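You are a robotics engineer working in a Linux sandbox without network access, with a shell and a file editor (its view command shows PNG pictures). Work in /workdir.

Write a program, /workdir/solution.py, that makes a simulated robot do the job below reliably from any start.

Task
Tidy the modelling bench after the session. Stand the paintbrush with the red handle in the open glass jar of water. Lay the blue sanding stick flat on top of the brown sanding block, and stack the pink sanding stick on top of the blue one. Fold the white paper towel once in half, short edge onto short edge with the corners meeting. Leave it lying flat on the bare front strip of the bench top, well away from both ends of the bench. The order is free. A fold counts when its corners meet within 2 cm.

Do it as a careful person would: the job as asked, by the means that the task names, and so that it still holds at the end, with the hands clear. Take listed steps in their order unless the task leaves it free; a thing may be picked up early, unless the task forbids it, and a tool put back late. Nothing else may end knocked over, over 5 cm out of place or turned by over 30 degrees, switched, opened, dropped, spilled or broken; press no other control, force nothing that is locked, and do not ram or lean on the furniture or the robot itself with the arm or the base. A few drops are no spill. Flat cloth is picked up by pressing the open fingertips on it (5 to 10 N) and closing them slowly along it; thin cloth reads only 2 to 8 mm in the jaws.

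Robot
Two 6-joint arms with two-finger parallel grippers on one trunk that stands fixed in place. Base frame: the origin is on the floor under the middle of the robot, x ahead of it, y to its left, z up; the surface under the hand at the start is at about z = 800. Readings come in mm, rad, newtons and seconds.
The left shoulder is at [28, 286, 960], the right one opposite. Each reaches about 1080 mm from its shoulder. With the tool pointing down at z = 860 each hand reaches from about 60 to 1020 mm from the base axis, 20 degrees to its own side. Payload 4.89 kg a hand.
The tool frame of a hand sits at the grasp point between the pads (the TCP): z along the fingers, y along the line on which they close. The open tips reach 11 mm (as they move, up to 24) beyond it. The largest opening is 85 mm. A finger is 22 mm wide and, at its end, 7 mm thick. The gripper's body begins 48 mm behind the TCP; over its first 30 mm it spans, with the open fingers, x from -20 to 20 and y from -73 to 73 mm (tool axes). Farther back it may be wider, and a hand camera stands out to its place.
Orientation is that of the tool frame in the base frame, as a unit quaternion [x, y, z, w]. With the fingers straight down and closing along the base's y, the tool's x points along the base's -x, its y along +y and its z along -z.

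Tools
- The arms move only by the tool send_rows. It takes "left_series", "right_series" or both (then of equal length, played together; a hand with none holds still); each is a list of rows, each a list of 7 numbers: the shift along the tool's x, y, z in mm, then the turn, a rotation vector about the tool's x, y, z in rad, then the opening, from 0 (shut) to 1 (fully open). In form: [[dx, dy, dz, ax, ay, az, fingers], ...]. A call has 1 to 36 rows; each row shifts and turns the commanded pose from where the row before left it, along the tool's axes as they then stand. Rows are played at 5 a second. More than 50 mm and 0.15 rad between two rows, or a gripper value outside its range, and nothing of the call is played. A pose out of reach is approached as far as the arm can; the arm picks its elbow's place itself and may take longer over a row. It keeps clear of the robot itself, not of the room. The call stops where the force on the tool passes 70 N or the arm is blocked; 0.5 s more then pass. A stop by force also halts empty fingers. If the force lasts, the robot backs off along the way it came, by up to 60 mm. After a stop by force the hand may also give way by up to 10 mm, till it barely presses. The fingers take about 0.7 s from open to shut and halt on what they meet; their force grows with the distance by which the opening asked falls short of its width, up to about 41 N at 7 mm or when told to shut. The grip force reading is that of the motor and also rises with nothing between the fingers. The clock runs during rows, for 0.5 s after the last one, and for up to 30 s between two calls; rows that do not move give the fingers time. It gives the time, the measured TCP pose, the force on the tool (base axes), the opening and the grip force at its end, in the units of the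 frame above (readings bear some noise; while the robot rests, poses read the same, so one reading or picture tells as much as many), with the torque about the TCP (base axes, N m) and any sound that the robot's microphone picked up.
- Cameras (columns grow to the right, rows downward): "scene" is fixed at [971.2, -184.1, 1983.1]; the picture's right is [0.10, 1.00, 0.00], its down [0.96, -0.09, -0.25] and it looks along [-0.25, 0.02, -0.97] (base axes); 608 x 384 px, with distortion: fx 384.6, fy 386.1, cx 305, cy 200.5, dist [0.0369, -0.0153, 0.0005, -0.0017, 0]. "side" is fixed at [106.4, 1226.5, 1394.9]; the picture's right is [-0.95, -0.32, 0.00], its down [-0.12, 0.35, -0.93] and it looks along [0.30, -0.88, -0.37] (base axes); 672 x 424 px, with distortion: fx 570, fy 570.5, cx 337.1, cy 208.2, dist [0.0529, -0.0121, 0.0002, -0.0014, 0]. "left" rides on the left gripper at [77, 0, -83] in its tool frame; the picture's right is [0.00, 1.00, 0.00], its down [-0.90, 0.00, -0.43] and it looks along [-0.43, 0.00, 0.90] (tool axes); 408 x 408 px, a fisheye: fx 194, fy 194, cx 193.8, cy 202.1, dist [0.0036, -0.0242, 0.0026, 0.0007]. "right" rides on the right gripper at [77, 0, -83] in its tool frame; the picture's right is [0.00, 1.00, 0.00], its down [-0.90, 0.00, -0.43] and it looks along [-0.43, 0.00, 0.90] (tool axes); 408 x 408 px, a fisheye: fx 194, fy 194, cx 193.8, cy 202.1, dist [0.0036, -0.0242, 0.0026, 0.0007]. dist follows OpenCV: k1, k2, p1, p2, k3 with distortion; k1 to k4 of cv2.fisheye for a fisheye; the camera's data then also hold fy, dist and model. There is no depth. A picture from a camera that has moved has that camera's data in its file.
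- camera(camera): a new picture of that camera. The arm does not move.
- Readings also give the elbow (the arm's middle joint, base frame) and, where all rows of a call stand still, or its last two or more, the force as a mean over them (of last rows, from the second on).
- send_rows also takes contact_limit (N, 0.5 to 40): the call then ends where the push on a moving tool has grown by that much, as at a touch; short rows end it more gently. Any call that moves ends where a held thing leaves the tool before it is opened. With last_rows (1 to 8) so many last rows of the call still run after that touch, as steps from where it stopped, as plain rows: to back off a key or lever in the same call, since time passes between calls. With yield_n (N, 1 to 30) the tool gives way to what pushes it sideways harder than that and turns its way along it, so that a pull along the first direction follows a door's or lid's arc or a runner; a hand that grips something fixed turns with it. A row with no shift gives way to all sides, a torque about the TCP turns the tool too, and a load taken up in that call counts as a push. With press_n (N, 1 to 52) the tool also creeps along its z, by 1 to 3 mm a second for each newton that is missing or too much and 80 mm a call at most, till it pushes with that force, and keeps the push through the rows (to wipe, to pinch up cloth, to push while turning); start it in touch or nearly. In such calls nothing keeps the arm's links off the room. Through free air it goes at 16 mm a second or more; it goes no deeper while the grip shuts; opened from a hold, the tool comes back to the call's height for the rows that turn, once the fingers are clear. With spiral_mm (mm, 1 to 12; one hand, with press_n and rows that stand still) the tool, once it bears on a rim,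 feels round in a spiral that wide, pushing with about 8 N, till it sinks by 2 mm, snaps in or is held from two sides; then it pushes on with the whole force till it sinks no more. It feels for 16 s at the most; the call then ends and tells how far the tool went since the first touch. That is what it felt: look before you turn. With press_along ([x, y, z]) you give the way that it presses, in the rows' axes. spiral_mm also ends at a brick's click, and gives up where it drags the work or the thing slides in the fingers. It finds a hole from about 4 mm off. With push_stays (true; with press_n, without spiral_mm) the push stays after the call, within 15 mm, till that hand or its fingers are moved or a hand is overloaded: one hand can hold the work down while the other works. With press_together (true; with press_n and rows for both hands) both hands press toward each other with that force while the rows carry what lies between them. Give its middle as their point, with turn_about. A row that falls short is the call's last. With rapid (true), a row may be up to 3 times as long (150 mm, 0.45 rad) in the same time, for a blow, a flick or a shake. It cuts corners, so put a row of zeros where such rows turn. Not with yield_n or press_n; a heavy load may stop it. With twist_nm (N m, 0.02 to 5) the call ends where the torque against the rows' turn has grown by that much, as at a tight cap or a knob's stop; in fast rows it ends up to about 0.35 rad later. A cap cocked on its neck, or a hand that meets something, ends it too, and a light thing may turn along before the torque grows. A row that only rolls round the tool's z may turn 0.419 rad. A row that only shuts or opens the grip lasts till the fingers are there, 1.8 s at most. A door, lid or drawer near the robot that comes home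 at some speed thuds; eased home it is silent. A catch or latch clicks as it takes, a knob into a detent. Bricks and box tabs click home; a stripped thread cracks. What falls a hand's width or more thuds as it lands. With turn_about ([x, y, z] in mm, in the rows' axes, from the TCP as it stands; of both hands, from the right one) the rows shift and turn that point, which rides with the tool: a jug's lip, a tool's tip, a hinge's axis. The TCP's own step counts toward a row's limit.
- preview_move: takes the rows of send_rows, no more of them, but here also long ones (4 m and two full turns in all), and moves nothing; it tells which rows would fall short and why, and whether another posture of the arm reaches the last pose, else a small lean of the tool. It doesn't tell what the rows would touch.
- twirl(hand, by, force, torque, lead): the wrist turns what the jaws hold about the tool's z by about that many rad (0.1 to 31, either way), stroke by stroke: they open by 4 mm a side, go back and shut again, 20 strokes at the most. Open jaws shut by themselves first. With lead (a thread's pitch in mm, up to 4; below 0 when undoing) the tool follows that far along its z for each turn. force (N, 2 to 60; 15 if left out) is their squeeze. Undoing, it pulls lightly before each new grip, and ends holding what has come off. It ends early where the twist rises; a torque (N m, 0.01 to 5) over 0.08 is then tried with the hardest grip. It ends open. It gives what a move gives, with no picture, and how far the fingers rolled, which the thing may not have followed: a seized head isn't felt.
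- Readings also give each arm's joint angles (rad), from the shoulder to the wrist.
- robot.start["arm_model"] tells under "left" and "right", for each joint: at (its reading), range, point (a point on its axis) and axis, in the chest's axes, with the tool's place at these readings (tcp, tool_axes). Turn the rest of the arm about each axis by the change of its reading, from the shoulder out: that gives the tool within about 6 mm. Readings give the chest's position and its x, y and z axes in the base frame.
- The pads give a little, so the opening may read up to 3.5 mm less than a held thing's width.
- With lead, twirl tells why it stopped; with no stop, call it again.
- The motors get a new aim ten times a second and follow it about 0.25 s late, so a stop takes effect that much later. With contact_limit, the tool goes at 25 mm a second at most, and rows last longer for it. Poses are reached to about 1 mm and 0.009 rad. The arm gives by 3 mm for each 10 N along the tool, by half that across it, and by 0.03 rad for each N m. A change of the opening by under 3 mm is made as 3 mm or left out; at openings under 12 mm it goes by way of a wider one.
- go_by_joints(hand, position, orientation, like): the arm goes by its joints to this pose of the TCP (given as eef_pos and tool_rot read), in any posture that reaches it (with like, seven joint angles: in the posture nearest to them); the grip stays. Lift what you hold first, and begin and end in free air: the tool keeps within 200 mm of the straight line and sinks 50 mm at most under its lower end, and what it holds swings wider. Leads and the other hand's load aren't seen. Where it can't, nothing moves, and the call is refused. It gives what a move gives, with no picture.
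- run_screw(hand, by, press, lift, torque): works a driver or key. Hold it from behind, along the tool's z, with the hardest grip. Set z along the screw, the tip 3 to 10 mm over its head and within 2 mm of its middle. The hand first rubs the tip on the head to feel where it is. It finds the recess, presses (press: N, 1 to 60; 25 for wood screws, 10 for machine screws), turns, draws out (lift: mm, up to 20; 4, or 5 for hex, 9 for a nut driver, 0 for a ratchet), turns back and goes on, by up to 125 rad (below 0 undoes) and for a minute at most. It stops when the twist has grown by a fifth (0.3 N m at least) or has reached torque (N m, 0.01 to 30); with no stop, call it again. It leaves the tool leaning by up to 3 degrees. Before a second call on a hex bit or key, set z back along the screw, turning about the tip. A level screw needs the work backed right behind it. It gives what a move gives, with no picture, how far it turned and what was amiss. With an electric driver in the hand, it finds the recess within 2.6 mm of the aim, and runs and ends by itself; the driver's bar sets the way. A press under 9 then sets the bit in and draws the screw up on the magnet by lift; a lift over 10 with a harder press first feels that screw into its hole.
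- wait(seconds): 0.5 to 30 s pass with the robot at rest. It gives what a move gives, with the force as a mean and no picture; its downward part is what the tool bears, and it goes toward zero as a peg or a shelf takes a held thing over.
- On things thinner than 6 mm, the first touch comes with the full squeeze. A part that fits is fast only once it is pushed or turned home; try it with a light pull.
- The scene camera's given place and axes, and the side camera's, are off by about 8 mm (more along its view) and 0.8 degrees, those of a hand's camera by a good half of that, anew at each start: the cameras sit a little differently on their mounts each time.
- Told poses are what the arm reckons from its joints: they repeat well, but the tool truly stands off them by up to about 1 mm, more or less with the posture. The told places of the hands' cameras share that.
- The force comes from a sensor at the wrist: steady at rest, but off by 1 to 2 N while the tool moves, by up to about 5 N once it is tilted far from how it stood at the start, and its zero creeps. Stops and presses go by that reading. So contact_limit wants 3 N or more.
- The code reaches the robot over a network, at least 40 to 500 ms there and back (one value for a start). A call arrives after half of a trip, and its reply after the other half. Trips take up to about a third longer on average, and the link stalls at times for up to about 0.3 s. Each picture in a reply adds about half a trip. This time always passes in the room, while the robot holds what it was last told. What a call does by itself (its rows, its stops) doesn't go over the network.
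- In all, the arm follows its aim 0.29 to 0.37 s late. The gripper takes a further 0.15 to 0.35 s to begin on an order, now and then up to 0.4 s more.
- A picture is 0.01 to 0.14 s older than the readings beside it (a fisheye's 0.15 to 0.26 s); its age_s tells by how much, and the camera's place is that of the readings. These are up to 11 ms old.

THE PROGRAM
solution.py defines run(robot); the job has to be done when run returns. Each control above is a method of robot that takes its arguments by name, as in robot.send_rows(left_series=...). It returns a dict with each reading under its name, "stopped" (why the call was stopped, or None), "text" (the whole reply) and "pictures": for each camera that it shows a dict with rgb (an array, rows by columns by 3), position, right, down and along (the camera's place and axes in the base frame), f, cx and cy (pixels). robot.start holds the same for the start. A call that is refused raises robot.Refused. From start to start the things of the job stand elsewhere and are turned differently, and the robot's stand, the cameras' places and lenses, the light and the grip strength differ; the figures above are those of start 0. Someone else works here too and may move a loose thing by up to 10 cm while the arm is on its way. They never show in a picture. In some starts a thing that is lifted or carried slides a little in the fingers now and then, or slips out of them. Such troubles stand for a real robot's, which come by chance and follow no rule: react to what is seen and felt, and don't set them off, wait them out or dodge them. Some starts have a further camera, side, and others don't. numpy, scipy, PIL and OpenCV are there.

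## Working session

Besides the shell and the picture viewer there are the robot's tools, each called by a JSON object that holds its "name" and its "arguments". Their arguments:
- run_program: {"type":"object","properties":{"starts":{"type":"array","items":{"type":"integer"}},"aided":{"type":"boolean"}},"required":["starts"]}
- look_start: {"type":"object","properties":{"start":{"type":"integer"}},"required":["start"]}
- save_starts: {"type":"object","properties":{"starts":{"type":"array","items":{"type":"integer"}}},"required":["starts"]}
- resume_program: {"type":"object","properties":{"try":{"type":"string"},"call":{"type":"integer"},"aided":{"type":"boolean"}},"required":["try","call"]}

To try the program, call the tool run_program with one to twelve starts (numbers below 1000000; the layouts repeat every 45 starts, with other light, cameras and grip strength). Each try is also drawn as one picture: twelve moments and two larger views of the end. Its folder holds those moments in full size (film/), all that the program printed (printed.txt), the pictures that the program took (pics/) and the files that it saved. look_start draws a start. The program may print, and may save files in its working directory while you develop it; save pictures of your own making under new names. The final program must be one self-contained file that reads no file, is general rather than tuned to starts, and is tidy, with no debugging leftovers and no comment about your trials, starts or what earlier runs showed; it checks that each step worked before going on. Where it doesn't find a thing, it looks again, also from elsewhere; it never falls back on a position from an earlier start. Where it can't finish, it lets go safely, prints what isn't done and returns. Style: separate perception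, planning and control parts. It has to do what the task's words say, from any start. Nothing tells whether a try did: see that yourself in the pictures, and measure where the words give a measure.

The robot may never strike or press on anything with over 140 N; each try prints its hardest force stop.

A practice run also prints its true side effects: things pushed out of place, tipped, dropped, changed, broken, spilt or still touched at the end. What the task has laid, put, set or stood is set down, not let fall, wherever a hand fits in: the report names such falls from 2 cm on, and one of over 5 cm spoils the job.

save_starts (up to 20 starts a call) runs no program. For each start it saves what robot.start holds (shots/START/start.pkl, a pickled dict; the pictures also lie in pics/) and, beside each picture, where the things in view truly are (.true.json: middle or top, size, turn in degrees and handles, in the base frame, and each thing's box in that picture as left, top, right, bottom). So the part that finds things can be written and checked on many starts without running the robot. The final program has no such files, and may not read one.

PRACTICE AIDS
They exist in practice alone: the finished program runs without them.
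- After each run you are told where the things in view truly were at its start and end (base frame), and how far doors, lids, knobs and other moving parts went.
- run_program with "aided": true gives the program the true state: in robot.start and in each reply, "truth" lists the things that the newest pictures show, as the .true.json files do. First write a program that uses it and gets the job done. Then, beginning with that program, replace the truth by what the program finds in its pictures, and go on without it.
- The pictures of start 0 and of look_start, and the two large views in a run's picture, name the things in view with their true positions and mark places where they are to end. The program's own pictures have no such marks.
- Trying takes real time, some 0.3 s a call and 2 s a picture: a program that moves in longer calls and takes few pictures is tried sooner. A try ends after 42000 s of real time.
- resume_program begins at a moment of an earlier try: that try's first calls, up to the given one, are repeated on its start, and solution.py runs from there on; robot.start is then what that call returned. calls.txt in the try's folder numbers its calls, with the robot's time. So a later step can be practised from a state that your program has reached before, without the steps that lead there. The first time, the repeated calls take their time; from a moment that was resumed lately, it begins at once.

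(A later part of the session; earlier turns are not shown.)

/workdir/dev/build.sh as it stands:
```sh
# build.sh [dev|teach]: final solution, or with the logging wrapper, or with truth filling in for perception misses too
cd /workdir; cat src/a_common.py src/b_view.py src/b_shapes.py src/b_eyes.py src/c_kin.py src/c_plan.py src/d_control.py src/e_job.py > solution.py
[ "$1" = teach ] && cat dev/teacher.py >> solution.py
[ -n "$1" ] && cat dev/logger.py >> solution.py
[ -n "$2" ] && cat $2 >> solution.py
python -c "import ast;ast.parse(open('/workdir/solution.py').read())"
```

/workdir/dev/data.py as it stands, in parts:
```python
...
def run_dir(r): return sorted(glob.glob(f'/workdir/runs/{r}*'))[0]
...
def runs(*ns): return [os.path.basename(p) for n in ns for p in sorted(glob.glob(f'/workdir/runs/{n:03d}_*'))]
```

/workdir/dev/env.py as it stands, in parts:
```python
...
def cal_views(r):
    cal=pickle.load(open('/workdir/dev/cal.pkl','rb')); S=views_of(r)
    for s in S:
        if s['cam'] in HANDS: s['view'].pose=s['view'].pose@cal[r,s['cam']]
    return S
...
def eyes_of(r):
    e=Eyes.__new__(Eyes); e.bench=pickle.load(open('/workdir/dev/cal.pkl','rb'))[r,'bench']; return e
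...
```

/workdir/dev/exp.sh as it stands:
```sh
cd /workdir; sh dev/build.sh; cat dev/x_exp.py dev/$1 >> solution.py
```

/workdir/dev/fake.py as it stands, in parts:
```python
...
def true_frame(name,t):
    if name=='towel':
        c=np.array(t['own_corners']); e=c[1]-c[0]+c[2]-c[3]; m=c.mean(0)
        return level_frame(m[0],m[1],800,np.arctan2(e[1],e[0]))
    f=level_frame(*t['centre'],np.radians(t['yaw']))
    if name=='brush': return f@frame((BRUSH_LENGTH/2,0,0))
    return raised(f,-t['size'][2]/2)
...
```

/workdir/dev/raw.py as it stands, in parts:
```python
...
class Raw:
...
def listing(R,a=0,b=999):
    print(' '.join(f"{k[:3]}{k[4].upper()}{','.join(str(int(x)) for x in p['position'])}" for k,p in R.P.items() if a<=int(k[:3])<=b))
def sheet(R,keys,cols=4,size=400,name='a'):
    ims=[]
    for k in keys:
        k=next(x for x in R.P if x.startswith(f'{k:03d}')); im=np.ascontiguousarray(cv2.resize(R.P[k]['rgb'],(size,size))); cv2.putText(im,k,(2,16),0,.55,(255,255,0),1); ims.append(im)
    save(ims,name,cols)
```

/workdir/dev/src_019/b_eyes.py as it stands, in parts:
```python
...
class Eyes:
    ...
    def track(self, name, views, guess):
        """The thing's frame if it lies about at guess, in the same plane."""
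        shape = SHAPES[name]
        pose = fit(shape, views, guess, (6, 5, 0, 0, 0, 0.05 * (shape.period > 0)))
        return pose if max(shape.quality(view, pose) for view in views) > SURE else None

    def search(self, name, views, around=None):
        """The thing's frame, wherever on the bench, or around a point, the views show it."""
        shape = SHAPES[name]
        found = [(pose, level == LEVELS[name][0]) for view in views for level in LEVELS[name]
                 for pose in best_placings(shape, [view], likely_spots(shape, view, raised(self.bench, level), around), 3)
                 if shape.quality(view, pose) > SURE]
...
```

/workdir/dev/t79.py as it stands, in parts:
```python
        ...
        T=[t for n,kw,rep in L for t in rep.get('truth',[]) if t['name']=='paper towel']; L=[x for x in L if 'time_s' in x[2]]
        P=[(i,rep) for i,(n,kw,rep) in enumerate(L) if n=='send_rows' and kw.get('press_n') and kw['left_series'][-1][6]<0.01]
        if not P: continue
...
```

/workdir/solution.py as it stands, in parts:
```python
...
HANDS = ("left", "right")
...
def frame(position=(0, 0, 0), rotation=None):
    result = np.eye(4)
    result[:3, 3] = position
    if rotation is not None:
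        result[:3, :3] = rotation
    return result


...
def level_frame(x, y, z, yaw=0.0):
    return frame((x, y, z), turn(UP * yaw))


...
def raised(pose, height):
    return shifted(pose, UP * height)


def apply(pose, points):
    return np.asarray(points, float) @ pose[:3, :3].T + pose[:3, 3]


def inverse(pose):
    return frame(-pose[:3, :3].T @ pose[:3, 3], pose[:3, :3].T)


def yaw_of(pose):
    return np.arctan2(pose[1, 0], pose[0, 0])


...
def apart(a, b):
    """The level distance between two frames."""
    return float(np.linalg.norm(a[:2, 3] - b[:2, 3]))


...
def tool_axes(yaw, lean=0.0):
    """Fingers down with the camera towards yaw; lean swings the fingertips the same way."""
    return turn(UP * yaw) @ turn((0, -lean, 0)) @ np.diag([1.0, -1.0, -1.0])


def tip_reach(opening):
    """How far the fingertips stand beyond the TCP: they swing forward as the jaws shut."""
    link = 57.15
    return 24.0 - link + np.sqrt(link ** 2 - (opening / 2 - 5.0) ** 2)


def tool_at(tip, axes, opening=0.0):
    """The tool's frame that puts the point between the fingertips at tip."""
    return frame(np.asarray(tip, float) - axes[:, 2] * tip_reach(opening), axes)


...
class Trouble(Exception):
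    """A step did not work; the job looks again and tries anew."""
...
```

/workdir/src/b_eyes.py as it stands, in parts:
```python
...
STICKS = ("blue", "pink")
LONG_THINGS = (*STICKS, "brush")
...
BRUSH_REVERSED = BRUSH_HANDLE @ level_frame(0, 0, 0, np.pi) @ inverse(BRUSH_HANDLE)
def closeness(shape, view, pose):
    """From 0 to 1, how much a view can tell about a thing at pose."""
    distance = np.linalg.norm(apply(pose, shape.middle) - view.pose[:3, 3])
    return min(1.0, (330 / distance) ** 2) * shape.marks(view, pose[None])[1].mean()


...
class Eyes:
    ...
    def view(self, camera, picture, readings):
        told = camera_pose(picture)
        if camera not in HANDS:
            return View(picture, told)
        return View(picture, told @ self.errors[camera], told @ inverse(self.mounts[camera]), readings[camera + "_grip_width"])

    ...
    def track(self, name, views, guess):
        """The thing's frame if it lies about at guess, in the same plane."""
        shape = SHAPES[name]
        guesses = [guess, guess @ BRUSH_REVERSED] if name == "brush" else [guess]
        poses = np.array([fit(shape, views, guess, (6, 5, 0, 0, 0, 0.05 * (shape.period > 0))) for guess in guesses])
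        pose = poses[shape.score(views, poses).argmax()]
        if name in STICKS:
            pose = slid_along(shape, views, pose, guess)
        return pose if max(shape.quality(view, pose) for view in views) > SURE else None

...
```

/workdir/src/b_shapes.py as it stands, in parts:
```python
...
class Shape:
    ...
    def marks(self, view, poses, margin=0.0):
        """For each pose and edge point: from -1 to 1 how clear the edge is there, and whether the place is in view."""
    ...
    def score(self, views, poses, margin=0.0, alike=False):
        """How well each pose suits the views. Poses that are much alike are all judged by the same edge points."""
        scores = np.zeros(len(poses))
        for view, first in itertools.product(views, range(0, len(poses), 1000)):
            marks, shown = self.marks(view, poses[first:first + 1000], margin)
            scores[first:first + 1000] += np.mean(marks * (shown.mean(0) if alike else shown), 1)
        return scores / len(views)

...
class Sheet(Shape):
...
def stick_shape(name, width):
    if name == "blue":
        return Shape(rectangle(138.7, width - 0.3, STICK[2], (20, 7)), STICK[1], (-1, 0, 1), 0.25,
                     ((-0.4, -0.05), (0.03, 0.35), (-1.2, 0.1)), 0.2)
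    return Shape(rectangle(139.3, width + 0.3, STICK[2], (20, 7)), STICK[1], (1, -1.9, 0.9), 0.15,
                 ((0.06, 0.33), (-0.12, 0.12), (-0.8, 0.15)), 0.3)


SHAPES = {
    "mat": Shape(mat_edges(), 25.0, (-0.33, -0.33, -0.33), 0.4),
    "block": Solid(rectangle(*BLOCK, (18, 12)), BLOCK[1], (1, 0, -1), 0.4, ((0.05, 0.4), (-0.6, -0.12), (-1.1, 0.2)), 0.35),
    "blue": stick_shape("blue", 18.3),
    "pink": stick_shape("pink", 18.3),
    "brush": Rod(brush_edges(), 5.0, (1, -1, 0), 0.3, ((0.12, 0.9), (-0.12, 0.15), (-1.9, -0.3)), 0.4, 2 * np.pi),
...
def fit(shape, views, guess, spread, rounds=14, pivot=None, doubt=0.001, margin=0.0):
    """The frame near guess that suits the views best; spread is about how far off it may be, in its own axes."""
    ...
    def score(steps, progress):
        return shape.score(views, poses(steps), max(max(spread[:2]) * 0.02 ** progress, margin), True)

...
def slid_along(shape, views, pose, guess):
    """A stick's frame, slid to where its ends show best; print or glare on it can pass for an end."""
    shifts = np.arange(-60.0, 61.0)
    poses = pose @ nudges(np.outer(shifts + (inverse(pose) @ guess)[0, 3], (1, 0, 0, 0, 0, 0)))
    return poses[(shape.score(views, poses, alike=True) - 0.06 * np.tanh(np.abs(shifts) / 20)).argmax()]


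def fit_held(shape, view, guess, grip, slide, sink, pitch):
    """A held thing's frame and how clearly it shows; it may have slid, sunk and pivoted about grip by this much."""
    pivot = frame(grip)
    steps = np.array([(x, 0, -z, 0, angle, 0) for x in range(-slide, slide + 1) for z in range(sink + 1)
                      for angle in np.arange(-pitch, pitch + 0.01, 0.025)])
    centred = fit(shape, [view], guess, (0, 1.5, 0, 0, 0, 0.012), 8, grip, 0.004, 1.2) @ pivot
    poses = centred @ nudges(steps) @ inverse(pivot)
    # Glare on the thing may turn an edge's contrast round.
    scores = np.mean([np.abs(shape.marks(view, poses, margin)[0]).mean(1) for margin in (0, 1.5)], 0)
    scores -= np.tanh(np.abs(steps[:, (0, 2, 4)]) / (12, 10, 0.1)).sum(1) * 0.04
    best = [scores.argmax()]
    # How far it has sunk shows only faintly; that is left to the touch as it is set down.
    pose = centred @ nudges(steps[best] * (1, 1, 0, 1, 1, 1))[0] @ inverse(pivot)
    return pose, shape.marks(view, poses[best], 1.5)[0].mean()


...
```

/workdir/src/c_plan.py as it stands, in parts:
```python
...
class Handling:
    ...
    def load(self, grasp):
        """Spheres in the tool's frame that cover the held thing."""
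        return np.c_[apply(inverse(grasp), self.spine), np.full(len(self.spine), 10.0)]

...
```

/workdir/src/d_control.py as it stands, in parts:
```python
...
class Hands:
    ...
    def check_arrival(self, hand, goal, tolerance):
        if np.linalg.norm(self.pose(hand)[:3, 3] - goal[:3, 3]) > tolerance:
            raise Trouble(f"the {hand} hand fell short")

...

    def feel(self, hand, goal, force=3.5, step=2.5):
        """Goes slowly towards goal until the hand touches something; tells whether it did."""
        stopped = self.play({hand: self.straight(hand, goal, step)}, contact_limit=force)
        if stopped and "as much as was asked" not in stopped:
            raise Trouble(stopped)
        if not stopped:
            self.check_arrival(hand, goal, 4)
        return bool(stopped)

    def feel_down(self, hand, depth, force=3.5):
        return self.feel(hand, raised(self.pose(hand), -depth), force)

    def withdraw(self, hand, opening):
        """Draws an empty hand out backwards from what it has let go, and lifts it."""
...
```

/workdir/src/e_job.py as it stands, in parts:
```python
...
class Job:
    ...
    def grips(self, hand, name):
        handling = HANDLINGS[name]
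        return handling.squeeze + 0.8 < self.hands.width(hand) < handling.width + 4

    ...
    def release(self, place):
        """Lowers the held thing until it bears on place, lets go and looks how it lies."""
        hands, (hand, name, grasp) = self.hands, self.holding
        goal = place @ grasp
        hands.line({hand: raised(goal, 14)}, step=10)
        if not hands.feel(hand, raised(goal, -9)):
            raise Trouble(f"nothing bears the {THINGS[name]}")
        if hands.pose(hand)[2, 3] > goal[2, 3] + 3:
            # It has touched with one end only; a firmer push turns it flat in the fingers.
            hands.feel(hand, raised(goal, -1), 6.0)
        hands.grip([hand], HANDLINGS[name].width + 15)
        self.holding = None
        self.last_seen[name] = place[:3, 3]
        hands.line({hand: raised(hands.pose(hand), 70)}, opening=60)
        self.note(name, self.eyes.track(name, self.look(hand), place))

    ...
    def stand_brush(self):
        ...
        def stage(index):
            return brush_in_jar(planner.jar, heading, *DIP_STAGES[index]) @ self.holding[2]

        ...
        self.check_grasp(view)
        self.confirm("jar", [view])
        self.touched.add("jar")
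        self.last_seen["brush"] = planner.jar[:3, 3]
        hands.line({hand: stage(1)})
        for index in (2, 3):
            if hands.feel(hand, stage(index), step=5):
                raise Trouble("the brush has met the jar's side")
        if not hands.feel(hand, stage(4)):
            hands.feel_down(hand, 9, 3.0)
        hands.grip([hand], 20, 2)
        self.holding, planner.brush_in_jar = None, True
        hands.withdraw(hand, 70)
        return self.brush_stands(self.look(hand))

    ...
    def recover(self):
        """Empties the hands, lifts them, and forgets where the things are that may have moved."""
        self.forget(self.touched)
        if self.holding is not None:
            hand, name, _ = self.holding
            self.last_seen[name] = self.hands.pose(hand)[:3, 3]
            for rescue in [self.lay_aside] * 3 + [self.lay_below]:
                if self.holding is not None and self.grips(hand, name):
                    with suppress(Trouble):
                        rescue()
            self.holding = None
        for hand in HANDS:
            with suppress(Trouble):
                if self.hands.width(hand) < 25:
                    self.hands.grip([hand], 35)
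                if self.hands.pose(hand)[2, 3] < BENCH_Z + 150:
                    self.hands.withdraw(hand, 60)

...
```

```bash
cd /workdir
cd dev; cat > t80.py <<'E'
from raw import *
R=Raw('028_start3099'); sheet(R,[47,55,77,98,119],cols=5,size=320,name='a')
R=Raw('028_start3123'); sheet(R,[125,132,196,198,221],cols=5,size=320,name='b')
cv2.imwrite('/workdir/view/a.png',np.vstack([cv2.imread('/workdir/view/a.png'),cv2.imread('/workdir/view/b.png')]))
listing(R,15,135)
E
python t80.py; sed -n 38,90p ../runs/028_start3123/calls.txt | sed 's/send_rows/S/;s/camera/C/;s/ s / /' | tr '\n' ';'
```

```text
015L542,328,1157 016R544,-381,1157 021L582,304,983 023L582,303,950 031L582,305,938 034L565,166,933 041L566,168,983 046R685,167,1003 048R686,167,969 056R685,168,958 060R1001,-248,1015 062R1011,-177,985 075R882,-216,1027 078R988,-175,1091 080R900,-260,1026 083R874,-169,1025 085R833,-256,1054 087R831,-147,1054 090R820,-89,1025 092R901,-5,1092 095R850,-419,1074 097R873,-331,1075 101L812,137,1054 103L866,231,1055 107R545,-175,1076 109R609,-112,1076 111R558,-413,1076 114R542,-323,1054 117L558,15,1076 120L541,107,1055 123R672,66,993 125R676,65,961 132R674,65,949
38 111.2 S;39 112.3 S;40 115.2 S;41 117.1 S;42 117.5 C;43 125.9 S;44 129.3 S;45 129.7 C;46 132.1 S;47 132.4 C;48 134.1 S;49 136.6 S;50 138.3 S;51 146.5 S;52 149.1 S;53 150.9 S;54 153.0 S;55 154.8 S;56 160.9 S;57 161.3 C;58 166.9 S;59 167.2 C;60 174.3 S;61 174.7 C;62 178.1 S;63 178.5 C;64 182.4 S;65 182.8 C;66 187.0 S;67 187.3 C;68 192.1 S;69 192.4 C;70 198.8 S;71 199.1 C;72 206.2 S;73 206.6 C;74 211.6 S;75 212.1 C;76 216.6 S;77 221.0 S;78 221.4 C;79 225.6 S;80 225.9 C;81 230.8 S;82 234.5 S;83 234.8 C;84 239.8 S;85 240.3 C;86 246.6 S;87 246.9 C;88 251.4 S;89 251.7 C;90 255.1 S;
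```

View /workdir/view/a.png

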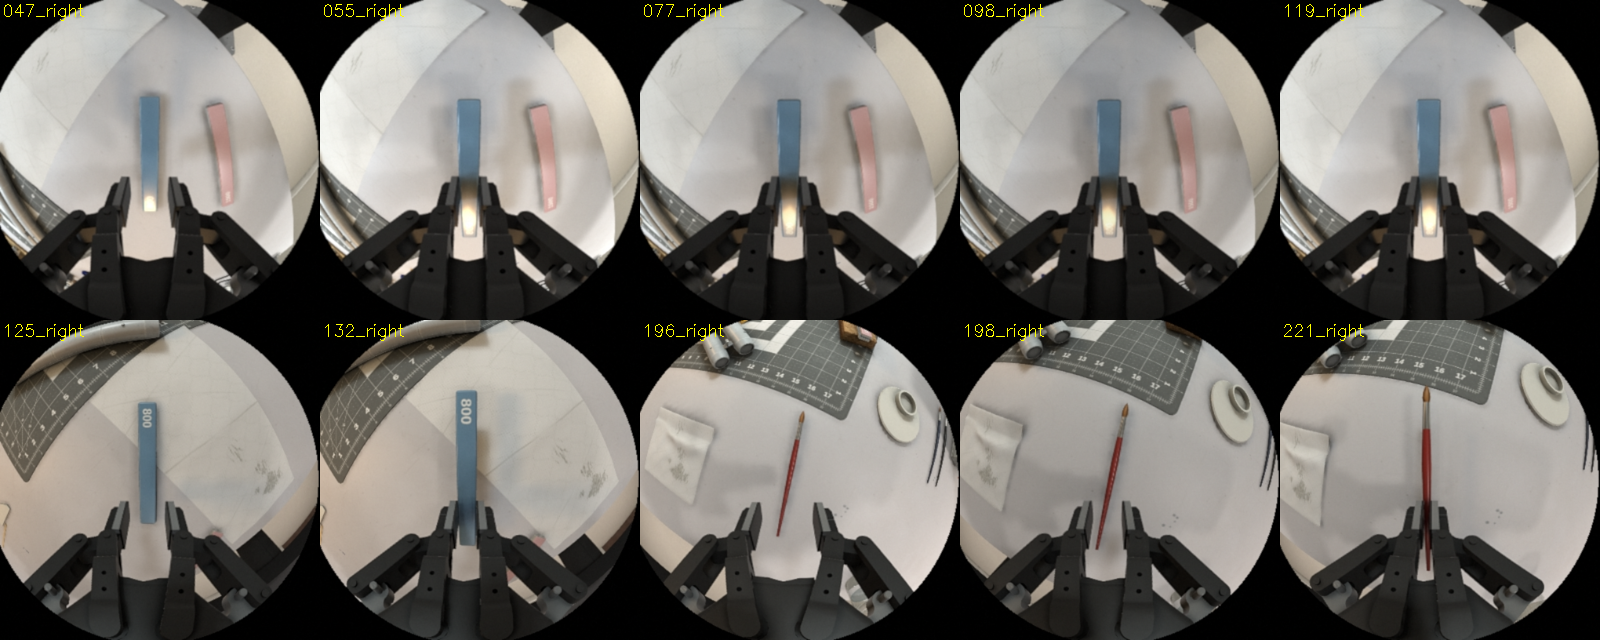

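```bash
cd /workdir
cd dev; cat > x_a.py <<'E'
def run(robot):
    s=robot.start; print(s['stopped'],s['right_eef_pos'],s['right_wrist_force'],s['right_grip_width']); print(s['text'][:300])
    print([(t['name'],t['centre'],t.get('tilt')) for t in robot.camera(camera='right')['truth'] if 'sanding' in t['name']])
E
sh exp.sh x_a.py; cat > t83.py <<'E'
from env import *
from collections import Counter
C=Counter()
for r in runs(19,20,21,22,23,26):
    L=pickle.load(open(run_dir(r)+'/log.pkl','rb'))
    for i,(n,kw,rep) in enumerate(L):
        rows=kw.get('right_series') or kw.get('left_series') or []
        if n=='send_rows' and len(rows)==2 and abs(rows[-1][6]*85-20)<0.01 and L[i-1][1].get('contact_limit'):
            C[(L[i-1][1]['contact_limit'],bool(L[i-1][2]['stopped']))]+=1
print(C)
E
python t83.py
```

```text
Counter({(3.0, True): 28})
```

{"name": "resume_program", "arguments": {"try": "028_start3123", "call": 50, "aided": true}}

```text
start 3123: the program ran to its end; ended at 139 s after 1 calls; force stops 0; side effects: sanding stick is still touched; picture: runs/037_start3123/film.png
truly, at the start (base frame, mm): wide brush middle [652.0, -205.0, 804.0], turned 14.0 degrees; rinse jar middle [520.0, -421.0, 837.0], turned 49.0 degrees; medium sanding stick middle [514.0, 342.0, 804.0], turned -28.0 degrees; coarse sanding block middle [972.0, -189.0, 817.0], turned -160.0 degrees; fine sanding stick middle [490.0, 134.0, 804.0], turned -64.0 degrees; paper towel middle [620.0, -1.0, 801.0], its own corners [[486.0, -87.0, 803.0], [764.0, -69.0, 804.0], [754.0, 86.0, 800.0], [476.0, 67.0, 803.0]], 100% lying open; bench front top [595.0, -50.0, 800.0], turned -90.0 degrees; twin booster model middle [853.0, 46.0, 818.0], turned -126.0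 degrees; display base middle [830.0, -325.0, 810.0], turned -90.0 degrees
truly, at the end (base frame, mm): wide brush middle [652.0, -205.0, 804.0], turned 14.0 degrees; rinse jar middle [520.0, -421.0, 837.0], turned 49.0 degrees; medium sanding stick middle [972.0, -191.0, 836.0], turned -160.0 degrees; coarse sanding block middle [972.0, -189.0, 817.0], turned -161.0 degrees; fine sanding stick middle [490.0, 134.0, 804.0], turned -64.0 degrees; paper towel middle [620.0, -1.0, 801.0], its own corners [[486.0, -87.0, 803.0], [764.0, -69.0, 804.0], [754.0, 86.0, 800.0], [476.0, 67.0, 803.0]], 100% lying open; bench front top [595.0, -50.0, 800.0], turned -90.0 degrees; mixing cup middle [1140.0, -215.0, 819.0], turned -90.0 degrees; water cup middle [1017.0, -10.0, 821.0], turned -90.0 degrees; display base middle [830.0, -325.0, 810.0], turned -90.0 degrees; cement brush cap middle [1125.0, -325.0, 831.0], turned -98.0 degrees; cutting mat middle [922.0, 1.0, 801.0], turned -90.0 degrees; cement pot middle [1125.0, -325.0, 823.0], turned -98.0 degrees; mixing cup middle [1175.0, -265.0, 819.0], turned -90.0 degrees; curled sandpaper middle [910.0, 23.0, 804.0], its own corners [[910.0, 52.0, 802.0], [884.0, 12.0, 802.0], [911.0, -6.0, 802.0], [937.0, 35.0, 802.0]], 100% lying open; daylight lamp switch middle [1221.0, -175.0, 817.0], turned to 13.0 degrees (shut -13.0, open 13.0)
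truly, parts that move: black clamp handle turns from 0 (shut) to 40 (open) degrees: -0 at the start, -0 to -0 on the way, -0 at the end; booth fan switch turns from -13 (shut) to 13 (open) degrees: -13 at the start, -13 to -13 on the way, -13 at the end; booth light switch turns from -13 (shut) to 13 (open) degrees: -13 at the start, -13 to -13 on the way, -13 at the end; vice screw bar turns from 0 (shut) to 200 (open) degrees: 0 at the start, 0 to 0 on the way, 0 at the end; shaker switch turns from -13 (shut) to 13 (open) degrees: -13 at the start, -13 to -13 on the way, -13 at the end; vice jaw slides from 0 (shut) to 80 (open) mm: 0 at the start, 0 to 0 on the way, 0 at the end; daylight lamp switch turns from -13 (shut) to 13 (open) degrees: 13 at the start, 13 to 13 on the way, 13 at the end
None [964.9, -193.6, 863.0] [-0.8, 0.4, 6.6] 16.0
time_s: 138.3
left_eef_pos: [400.6, 520.7, 1068.4]
left_tool_rot: [-0.149, 0.989, -0.003, 0.001]
left_wrist_force: [-0.1, -0.5, -0.3]
left_moment: [0.08, -0.01, 0.02]
left_grip_width: 60.1
left_grasp_force: 0.2
left_joint angles: [-0.677, -0.387, 0.0, 2.068, 1.679, 1.566, -0.379]
left_elbow: [-61.0,
[('medium sanding stick', [972.0, -191.0, 836.0], 0), ('coarse sanding block', [972.0, -189.0, 817.0], 0), ('fine sanding stick', [490.0, 134.0, 804.0], 0)]
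```

```bash
cd /workdir; python - <<'E'
def sub(p,old,new):
    s=open(p).read(); assert s.count(old)==1,(p,old); open(p,'w').write(s.replace(old,new))
sub('src/b_shapes.py','''"""A stick's frame, slid to where its ends show best; print or glare on it can pass for an end."""''','''"""A long thing's frame, slid to where its ends show best; print or glare on it can pass for an end."""''')
sub('src/b_shapes.py','''    return pose, shape.marks(view, poses[best], 1.5)[0].mean()''','''    return pose, np.maximum(shape.marks(view, poses[best], 1.5)[0], 0).mean()''')
sub('src/b_eyes.py','''        guesses = [guess, guess @ BRUSH_REVERSED] if name == "brush" else [guess]
        poses = np.array([fit(shape, views, guess, (6, 5, 0, 0, 0, 0.05 * (shape.period > 0))) for guess in guesses])
        pose = poses[shape.score(views, poses).argmax()]
        if name in STICKS:
            pose = slid_along(shape, views, pose, guess)
''','''        pose = fit(shape, views, guess, (6, 5, 0, 0, 0, 0.05 * (shape.period > 0)))
        if name in LONG_THINGS:
            pose = slid_along(shape, views, pose, guess)
        if name == "brush":  # it may point the other way
            turned = pose @ BRUSH_REVERSED
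            poses = np.array([pose, slid_along(shape, views, turned, turned)])
            pose = poses[shape.score(views, poses).argmax()]
''')
sub('src/d_control.py','''    def feel(self, hand, goal, force=3.5, step=2.5):''','''    def feel(self, hand, goal, force=3.5, step=2.5, tolerance=4.0):''')
sub('src/d_control.py','''            self.check_arrival(hand, goal, 4)''','''            self.check_arrival(hand, goal, tolerance)''')
sub('src/d_control.py','''    def feel_down(self, hand, depth, force=3.5):
        return self.feel(hand, raised(self.pose(hand), -depth), force)

''','')
sub('src/e_job.py','''            # It has touched with one end only; a firmer push turns it flat in the fingers.
            hands.feel(hand, raised(goal, -1), 6.0)''','''            # It may have touched with one end only; a firmer push turns it flat in the fingers.
            hands.feel(hand, raised(goal, -1), 6.0, tolerance=10.0)''')
sub('src/e_job.py','''        if not hands.feel(hand, stage(4)):
            hands.feel_down(hand, 9, 3.0)
''','''        if not (hands.feel(hand, stage(4)) or hands.feel(hand, raised(stage(4), -16), 3.0)):
            raise Trouble("the brush does not reach the jar's floor")
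''')
sub('src/e_job.py','''            self.last_seen[name] = self.hands.pose(hand)[:3, 3]
            for rescue in [self.lay_aside] * 3 + [self.lay_below]:
                if self.holding is not None and self.grips(hand, name):
                    with suppress(Trouble):
                        rescue()
            self.holding = None
''','''            for rescue in [self.lay_aside] * 3 + [self.lay_below]:
                if self.holding is not None and self.grips(hand, name):
                    with suppress(Trouble):
                        rescue()
            if self.holding is not None:  # it has left the fingers, or is let go where they are
                self.last_seen[name] = self.hands.pose(hand)[:3, 3]
            self.holding = None
''')
E
sh dev/build.sh; grep -n "feel_down\|STICKS" solution.py; cd dev; cat > t84.py <<'E'
# brush tracking from wrong beliefs; held clearness
from raw import *
from multiprocessing import Pool
def one(r):
    S=cal_views(r); e=eyes_of(r); out=[]; rng=np.random.default_rng(1); n=0
    for s in S:
        t=s['fresh'].get(NAMES['brush'])
        if s['cam'] not in HANDS or t is None or abs(t['centre'][2]-804)>1.5 or t['tilt']>3: continue
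        v=s['view']; F=true_frame('brush',t); sh=SHAPES['brush']
        c=closeness(sh,v,F)
        if c<0.45: continue
        n+=1
        if n>6: break
        near=np.linalg.norm(apply(inverse(v.tool),apply(F,(-110,0,0))))<115
        row=[]
        for g in (F,F@frame((15,0,0)),F@frame((-30,0,0)),F@BRUSH_REVERSED,F@BRUSH_REVERSED@frame((-42,0,0)),F@BRUSH_REVERSED@frame((42,0,0))):
            p=e.track('brush',[v],g@level_frame(rng.normal(),rng.normal(),0,rng.normal()*.005))
            row.append('none' if p is None else 'rev' if abs(yaw_of(inverse(F)@p))>1 else 'ok' if apart(p,F)<5 else 'off')
        out.append((near,tuple(row)))
    return out
if __name__=='__main__':
    from collections import Counter
    with Pool(2) as P: O=sum(P.map(one,runs(12,19,20,21,22,23,26)),[])
    for k,n in sorted(Counter(O).items()): print(k,n)
    R=Raw('028_start3095'); T=level_frame(581,-504,804,np.radians(160))@frame((93.5,0,0))
    for k,o in (('015_right',85),('119_right',46),('121_right',26)):
        print(k,[np.round((inverse(T)@R.eyes.track('brush',[R.view(k,o)],T@BRUSH_REVERSED@frame((dx,0,0))))[0,3]).item() for dx in (0,-42,42)])
    R=Raw('028_start3099')
    for k in ('055_right','077_right','098_right','119_right'):
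        v=R.view(k,16.3); sh=stick_shape('blue',16.3)
        print(k,[round(float(fit_held(sh,v,v.tool@inverse(g),apply(g,(0,0,tip_reach(19)))*(1,0,0),2,7,.35)[1]),2) for g in [tool_at((0,0,1),tool_axes(0,0),19)]])
E
time python t84.py
```

```text
491:STICKS = ("blue", "pink")
492:LONG_THINGS = (*STICKS, "brush")
1271:STACK = ("block", *STICKS)
(np.False_, ('ok', 'none', 'ok', 'ok', 'rev', 'ok')) 1
(np.False_, ('ok', 'off', 'off', 'ok', 'off', 'off')) 1
(np.False_, ('ok', 'off', 'off', 'ok', 'off', 'ok')) 1
(np.False_, ('ok', 'off', 'off', 'ok', 'rev', 'off')) 1
(np.False_, ('ok', 'off', 'ok', 'ok', 'off', 'ok')) 1
(np.False_, ('ok', 'off', 'ok', 'ok', 'ok', 'ok')) 1
(np.False_, ('ok', 'off', 'ok', 'ok', 'rev', 'ok')) 3
(np.False_, ('ok', 'off', 'ok', 'ok', 'rev', 'rev')) 1
(np.False_, ('ok', 'ok', 'off', 'ok', 'off', 'ok')) 1
(np.False_, ('ok', 'ok', 'off', 'ok', 'ok', 'ok')) 2
(np.False_, ('ok', 'ok', 'ok', 'off', 'off', 'off')) 1
(np.False_, ('ok', 'ok', 'ok', 'ok', 'ok', 'off')) 3
(np.False_, ('ok', 'ok', 'ok', 'ok', 'ok', 'ok')) 165
(np.False_, ('ok', 'ok', 'ok', 'ok', 'rev', 'ok')) 4
(np.False_, ('ok', 'rev', 'ok', 'ok', 'rev', 'ok')) 1
(np.False_, ('rev', 'rev', 'off', 'ok', 'rev', 'off')) 1
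(np.True_, ('ok', 'ok', 'ok', 'ok', 'ok', 'ok')) 23
(np.True_, ('ok', 'ok', 'ok', 'rev', 'ok', 'ok')) 1
015_right [0.0, -1.0, -1.0]
119_right [2.0, 2.0, 2.0]
121_right [2.0, 2.0, 2.0]
055_right [0.39]
077_right [0.39]
098_right [0.39]
119_right [0.4]
real	0m44.801s
user	1m14.399s
sys	0m2.958s
```

```bash
cd /workdir; ls; wc -l solution.py src/*; ls versions dev
```

```text
dev
keep
pics
runs
shots
solution.py
src
start0
versions
view
  1697 solution.py
   144 src/a_common.py
   151 src/b_eyes.py
   243 src/b_shapes.py
    95 src/b_view.py
   147 src/c_kin.py
   367 src/c_plan.py
   116 src/d_control.py
   434 src/e_job.py
  3394 total
dev:
aided.sh
build.sh
byc.py
cal.pkl
common.py
data.py
e1.py
e2.py
e3.py
e4.py
env.py
exp.sh
f1.txt
f2.txt
fake.py
fuzz.py
g1.txt
g2.txt
geo.py
held.pkl
held_scores.pkl
keep.sh
logger.py
mkcal.py
moves.py
o0.txt
o1.txt
raw.py
rawcal.pkl
seqs.pkl
sheet.py
showlog.py
src_019
t1.py
t10.py
t11.py
t12.py
t13.py
t14.py
t15.py
t16.py
t17.py
t18.py
t19.py
t2.py
t20.py
t21.py
t22.py
t23.py
t24.py
t25.py
t26.py
t27.py
t28.py
t29.py
t3.py
t30.py
t31.py
t32.py
t33.py
t34.py
t35.py
t36.py
t37.py
t38.py
t39.py
t4.py
t40.py
t41.py
t42.py
t43.py
t44.py
t45.py
t46.py
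t47.py
t48.py
t49.py
t5.py
t50.py
t51.py
t52.py
t53.py
t54.py
t55.py
t56.py
t57.py
t58.py
t59.py
t6.py
t60.py
t61.py
t62.py
t63.py
t64.py
t7.py
t70.py
t71.py
t72.py
t73.py
t74.py
t75.py
t76.py
t77.py
t78.py
t79.py
t8.py
t80.py
t81.py
t82.py
t83.py
t84.py
t9.py
t_col.py
t_col2.py
t_dev.py
t_kin.py
t_moved.py
teacher.py
tow.py
truth_eyes.py
x1.py
x2.py
x3.py
x_a.py
x_base.py
x_core.py
x_exp.py
x_fault.py
x_fault0.py
x_fault1.py
x_fault2.py

versions:
v1.py
v2.py
v3.py
v4.py
```

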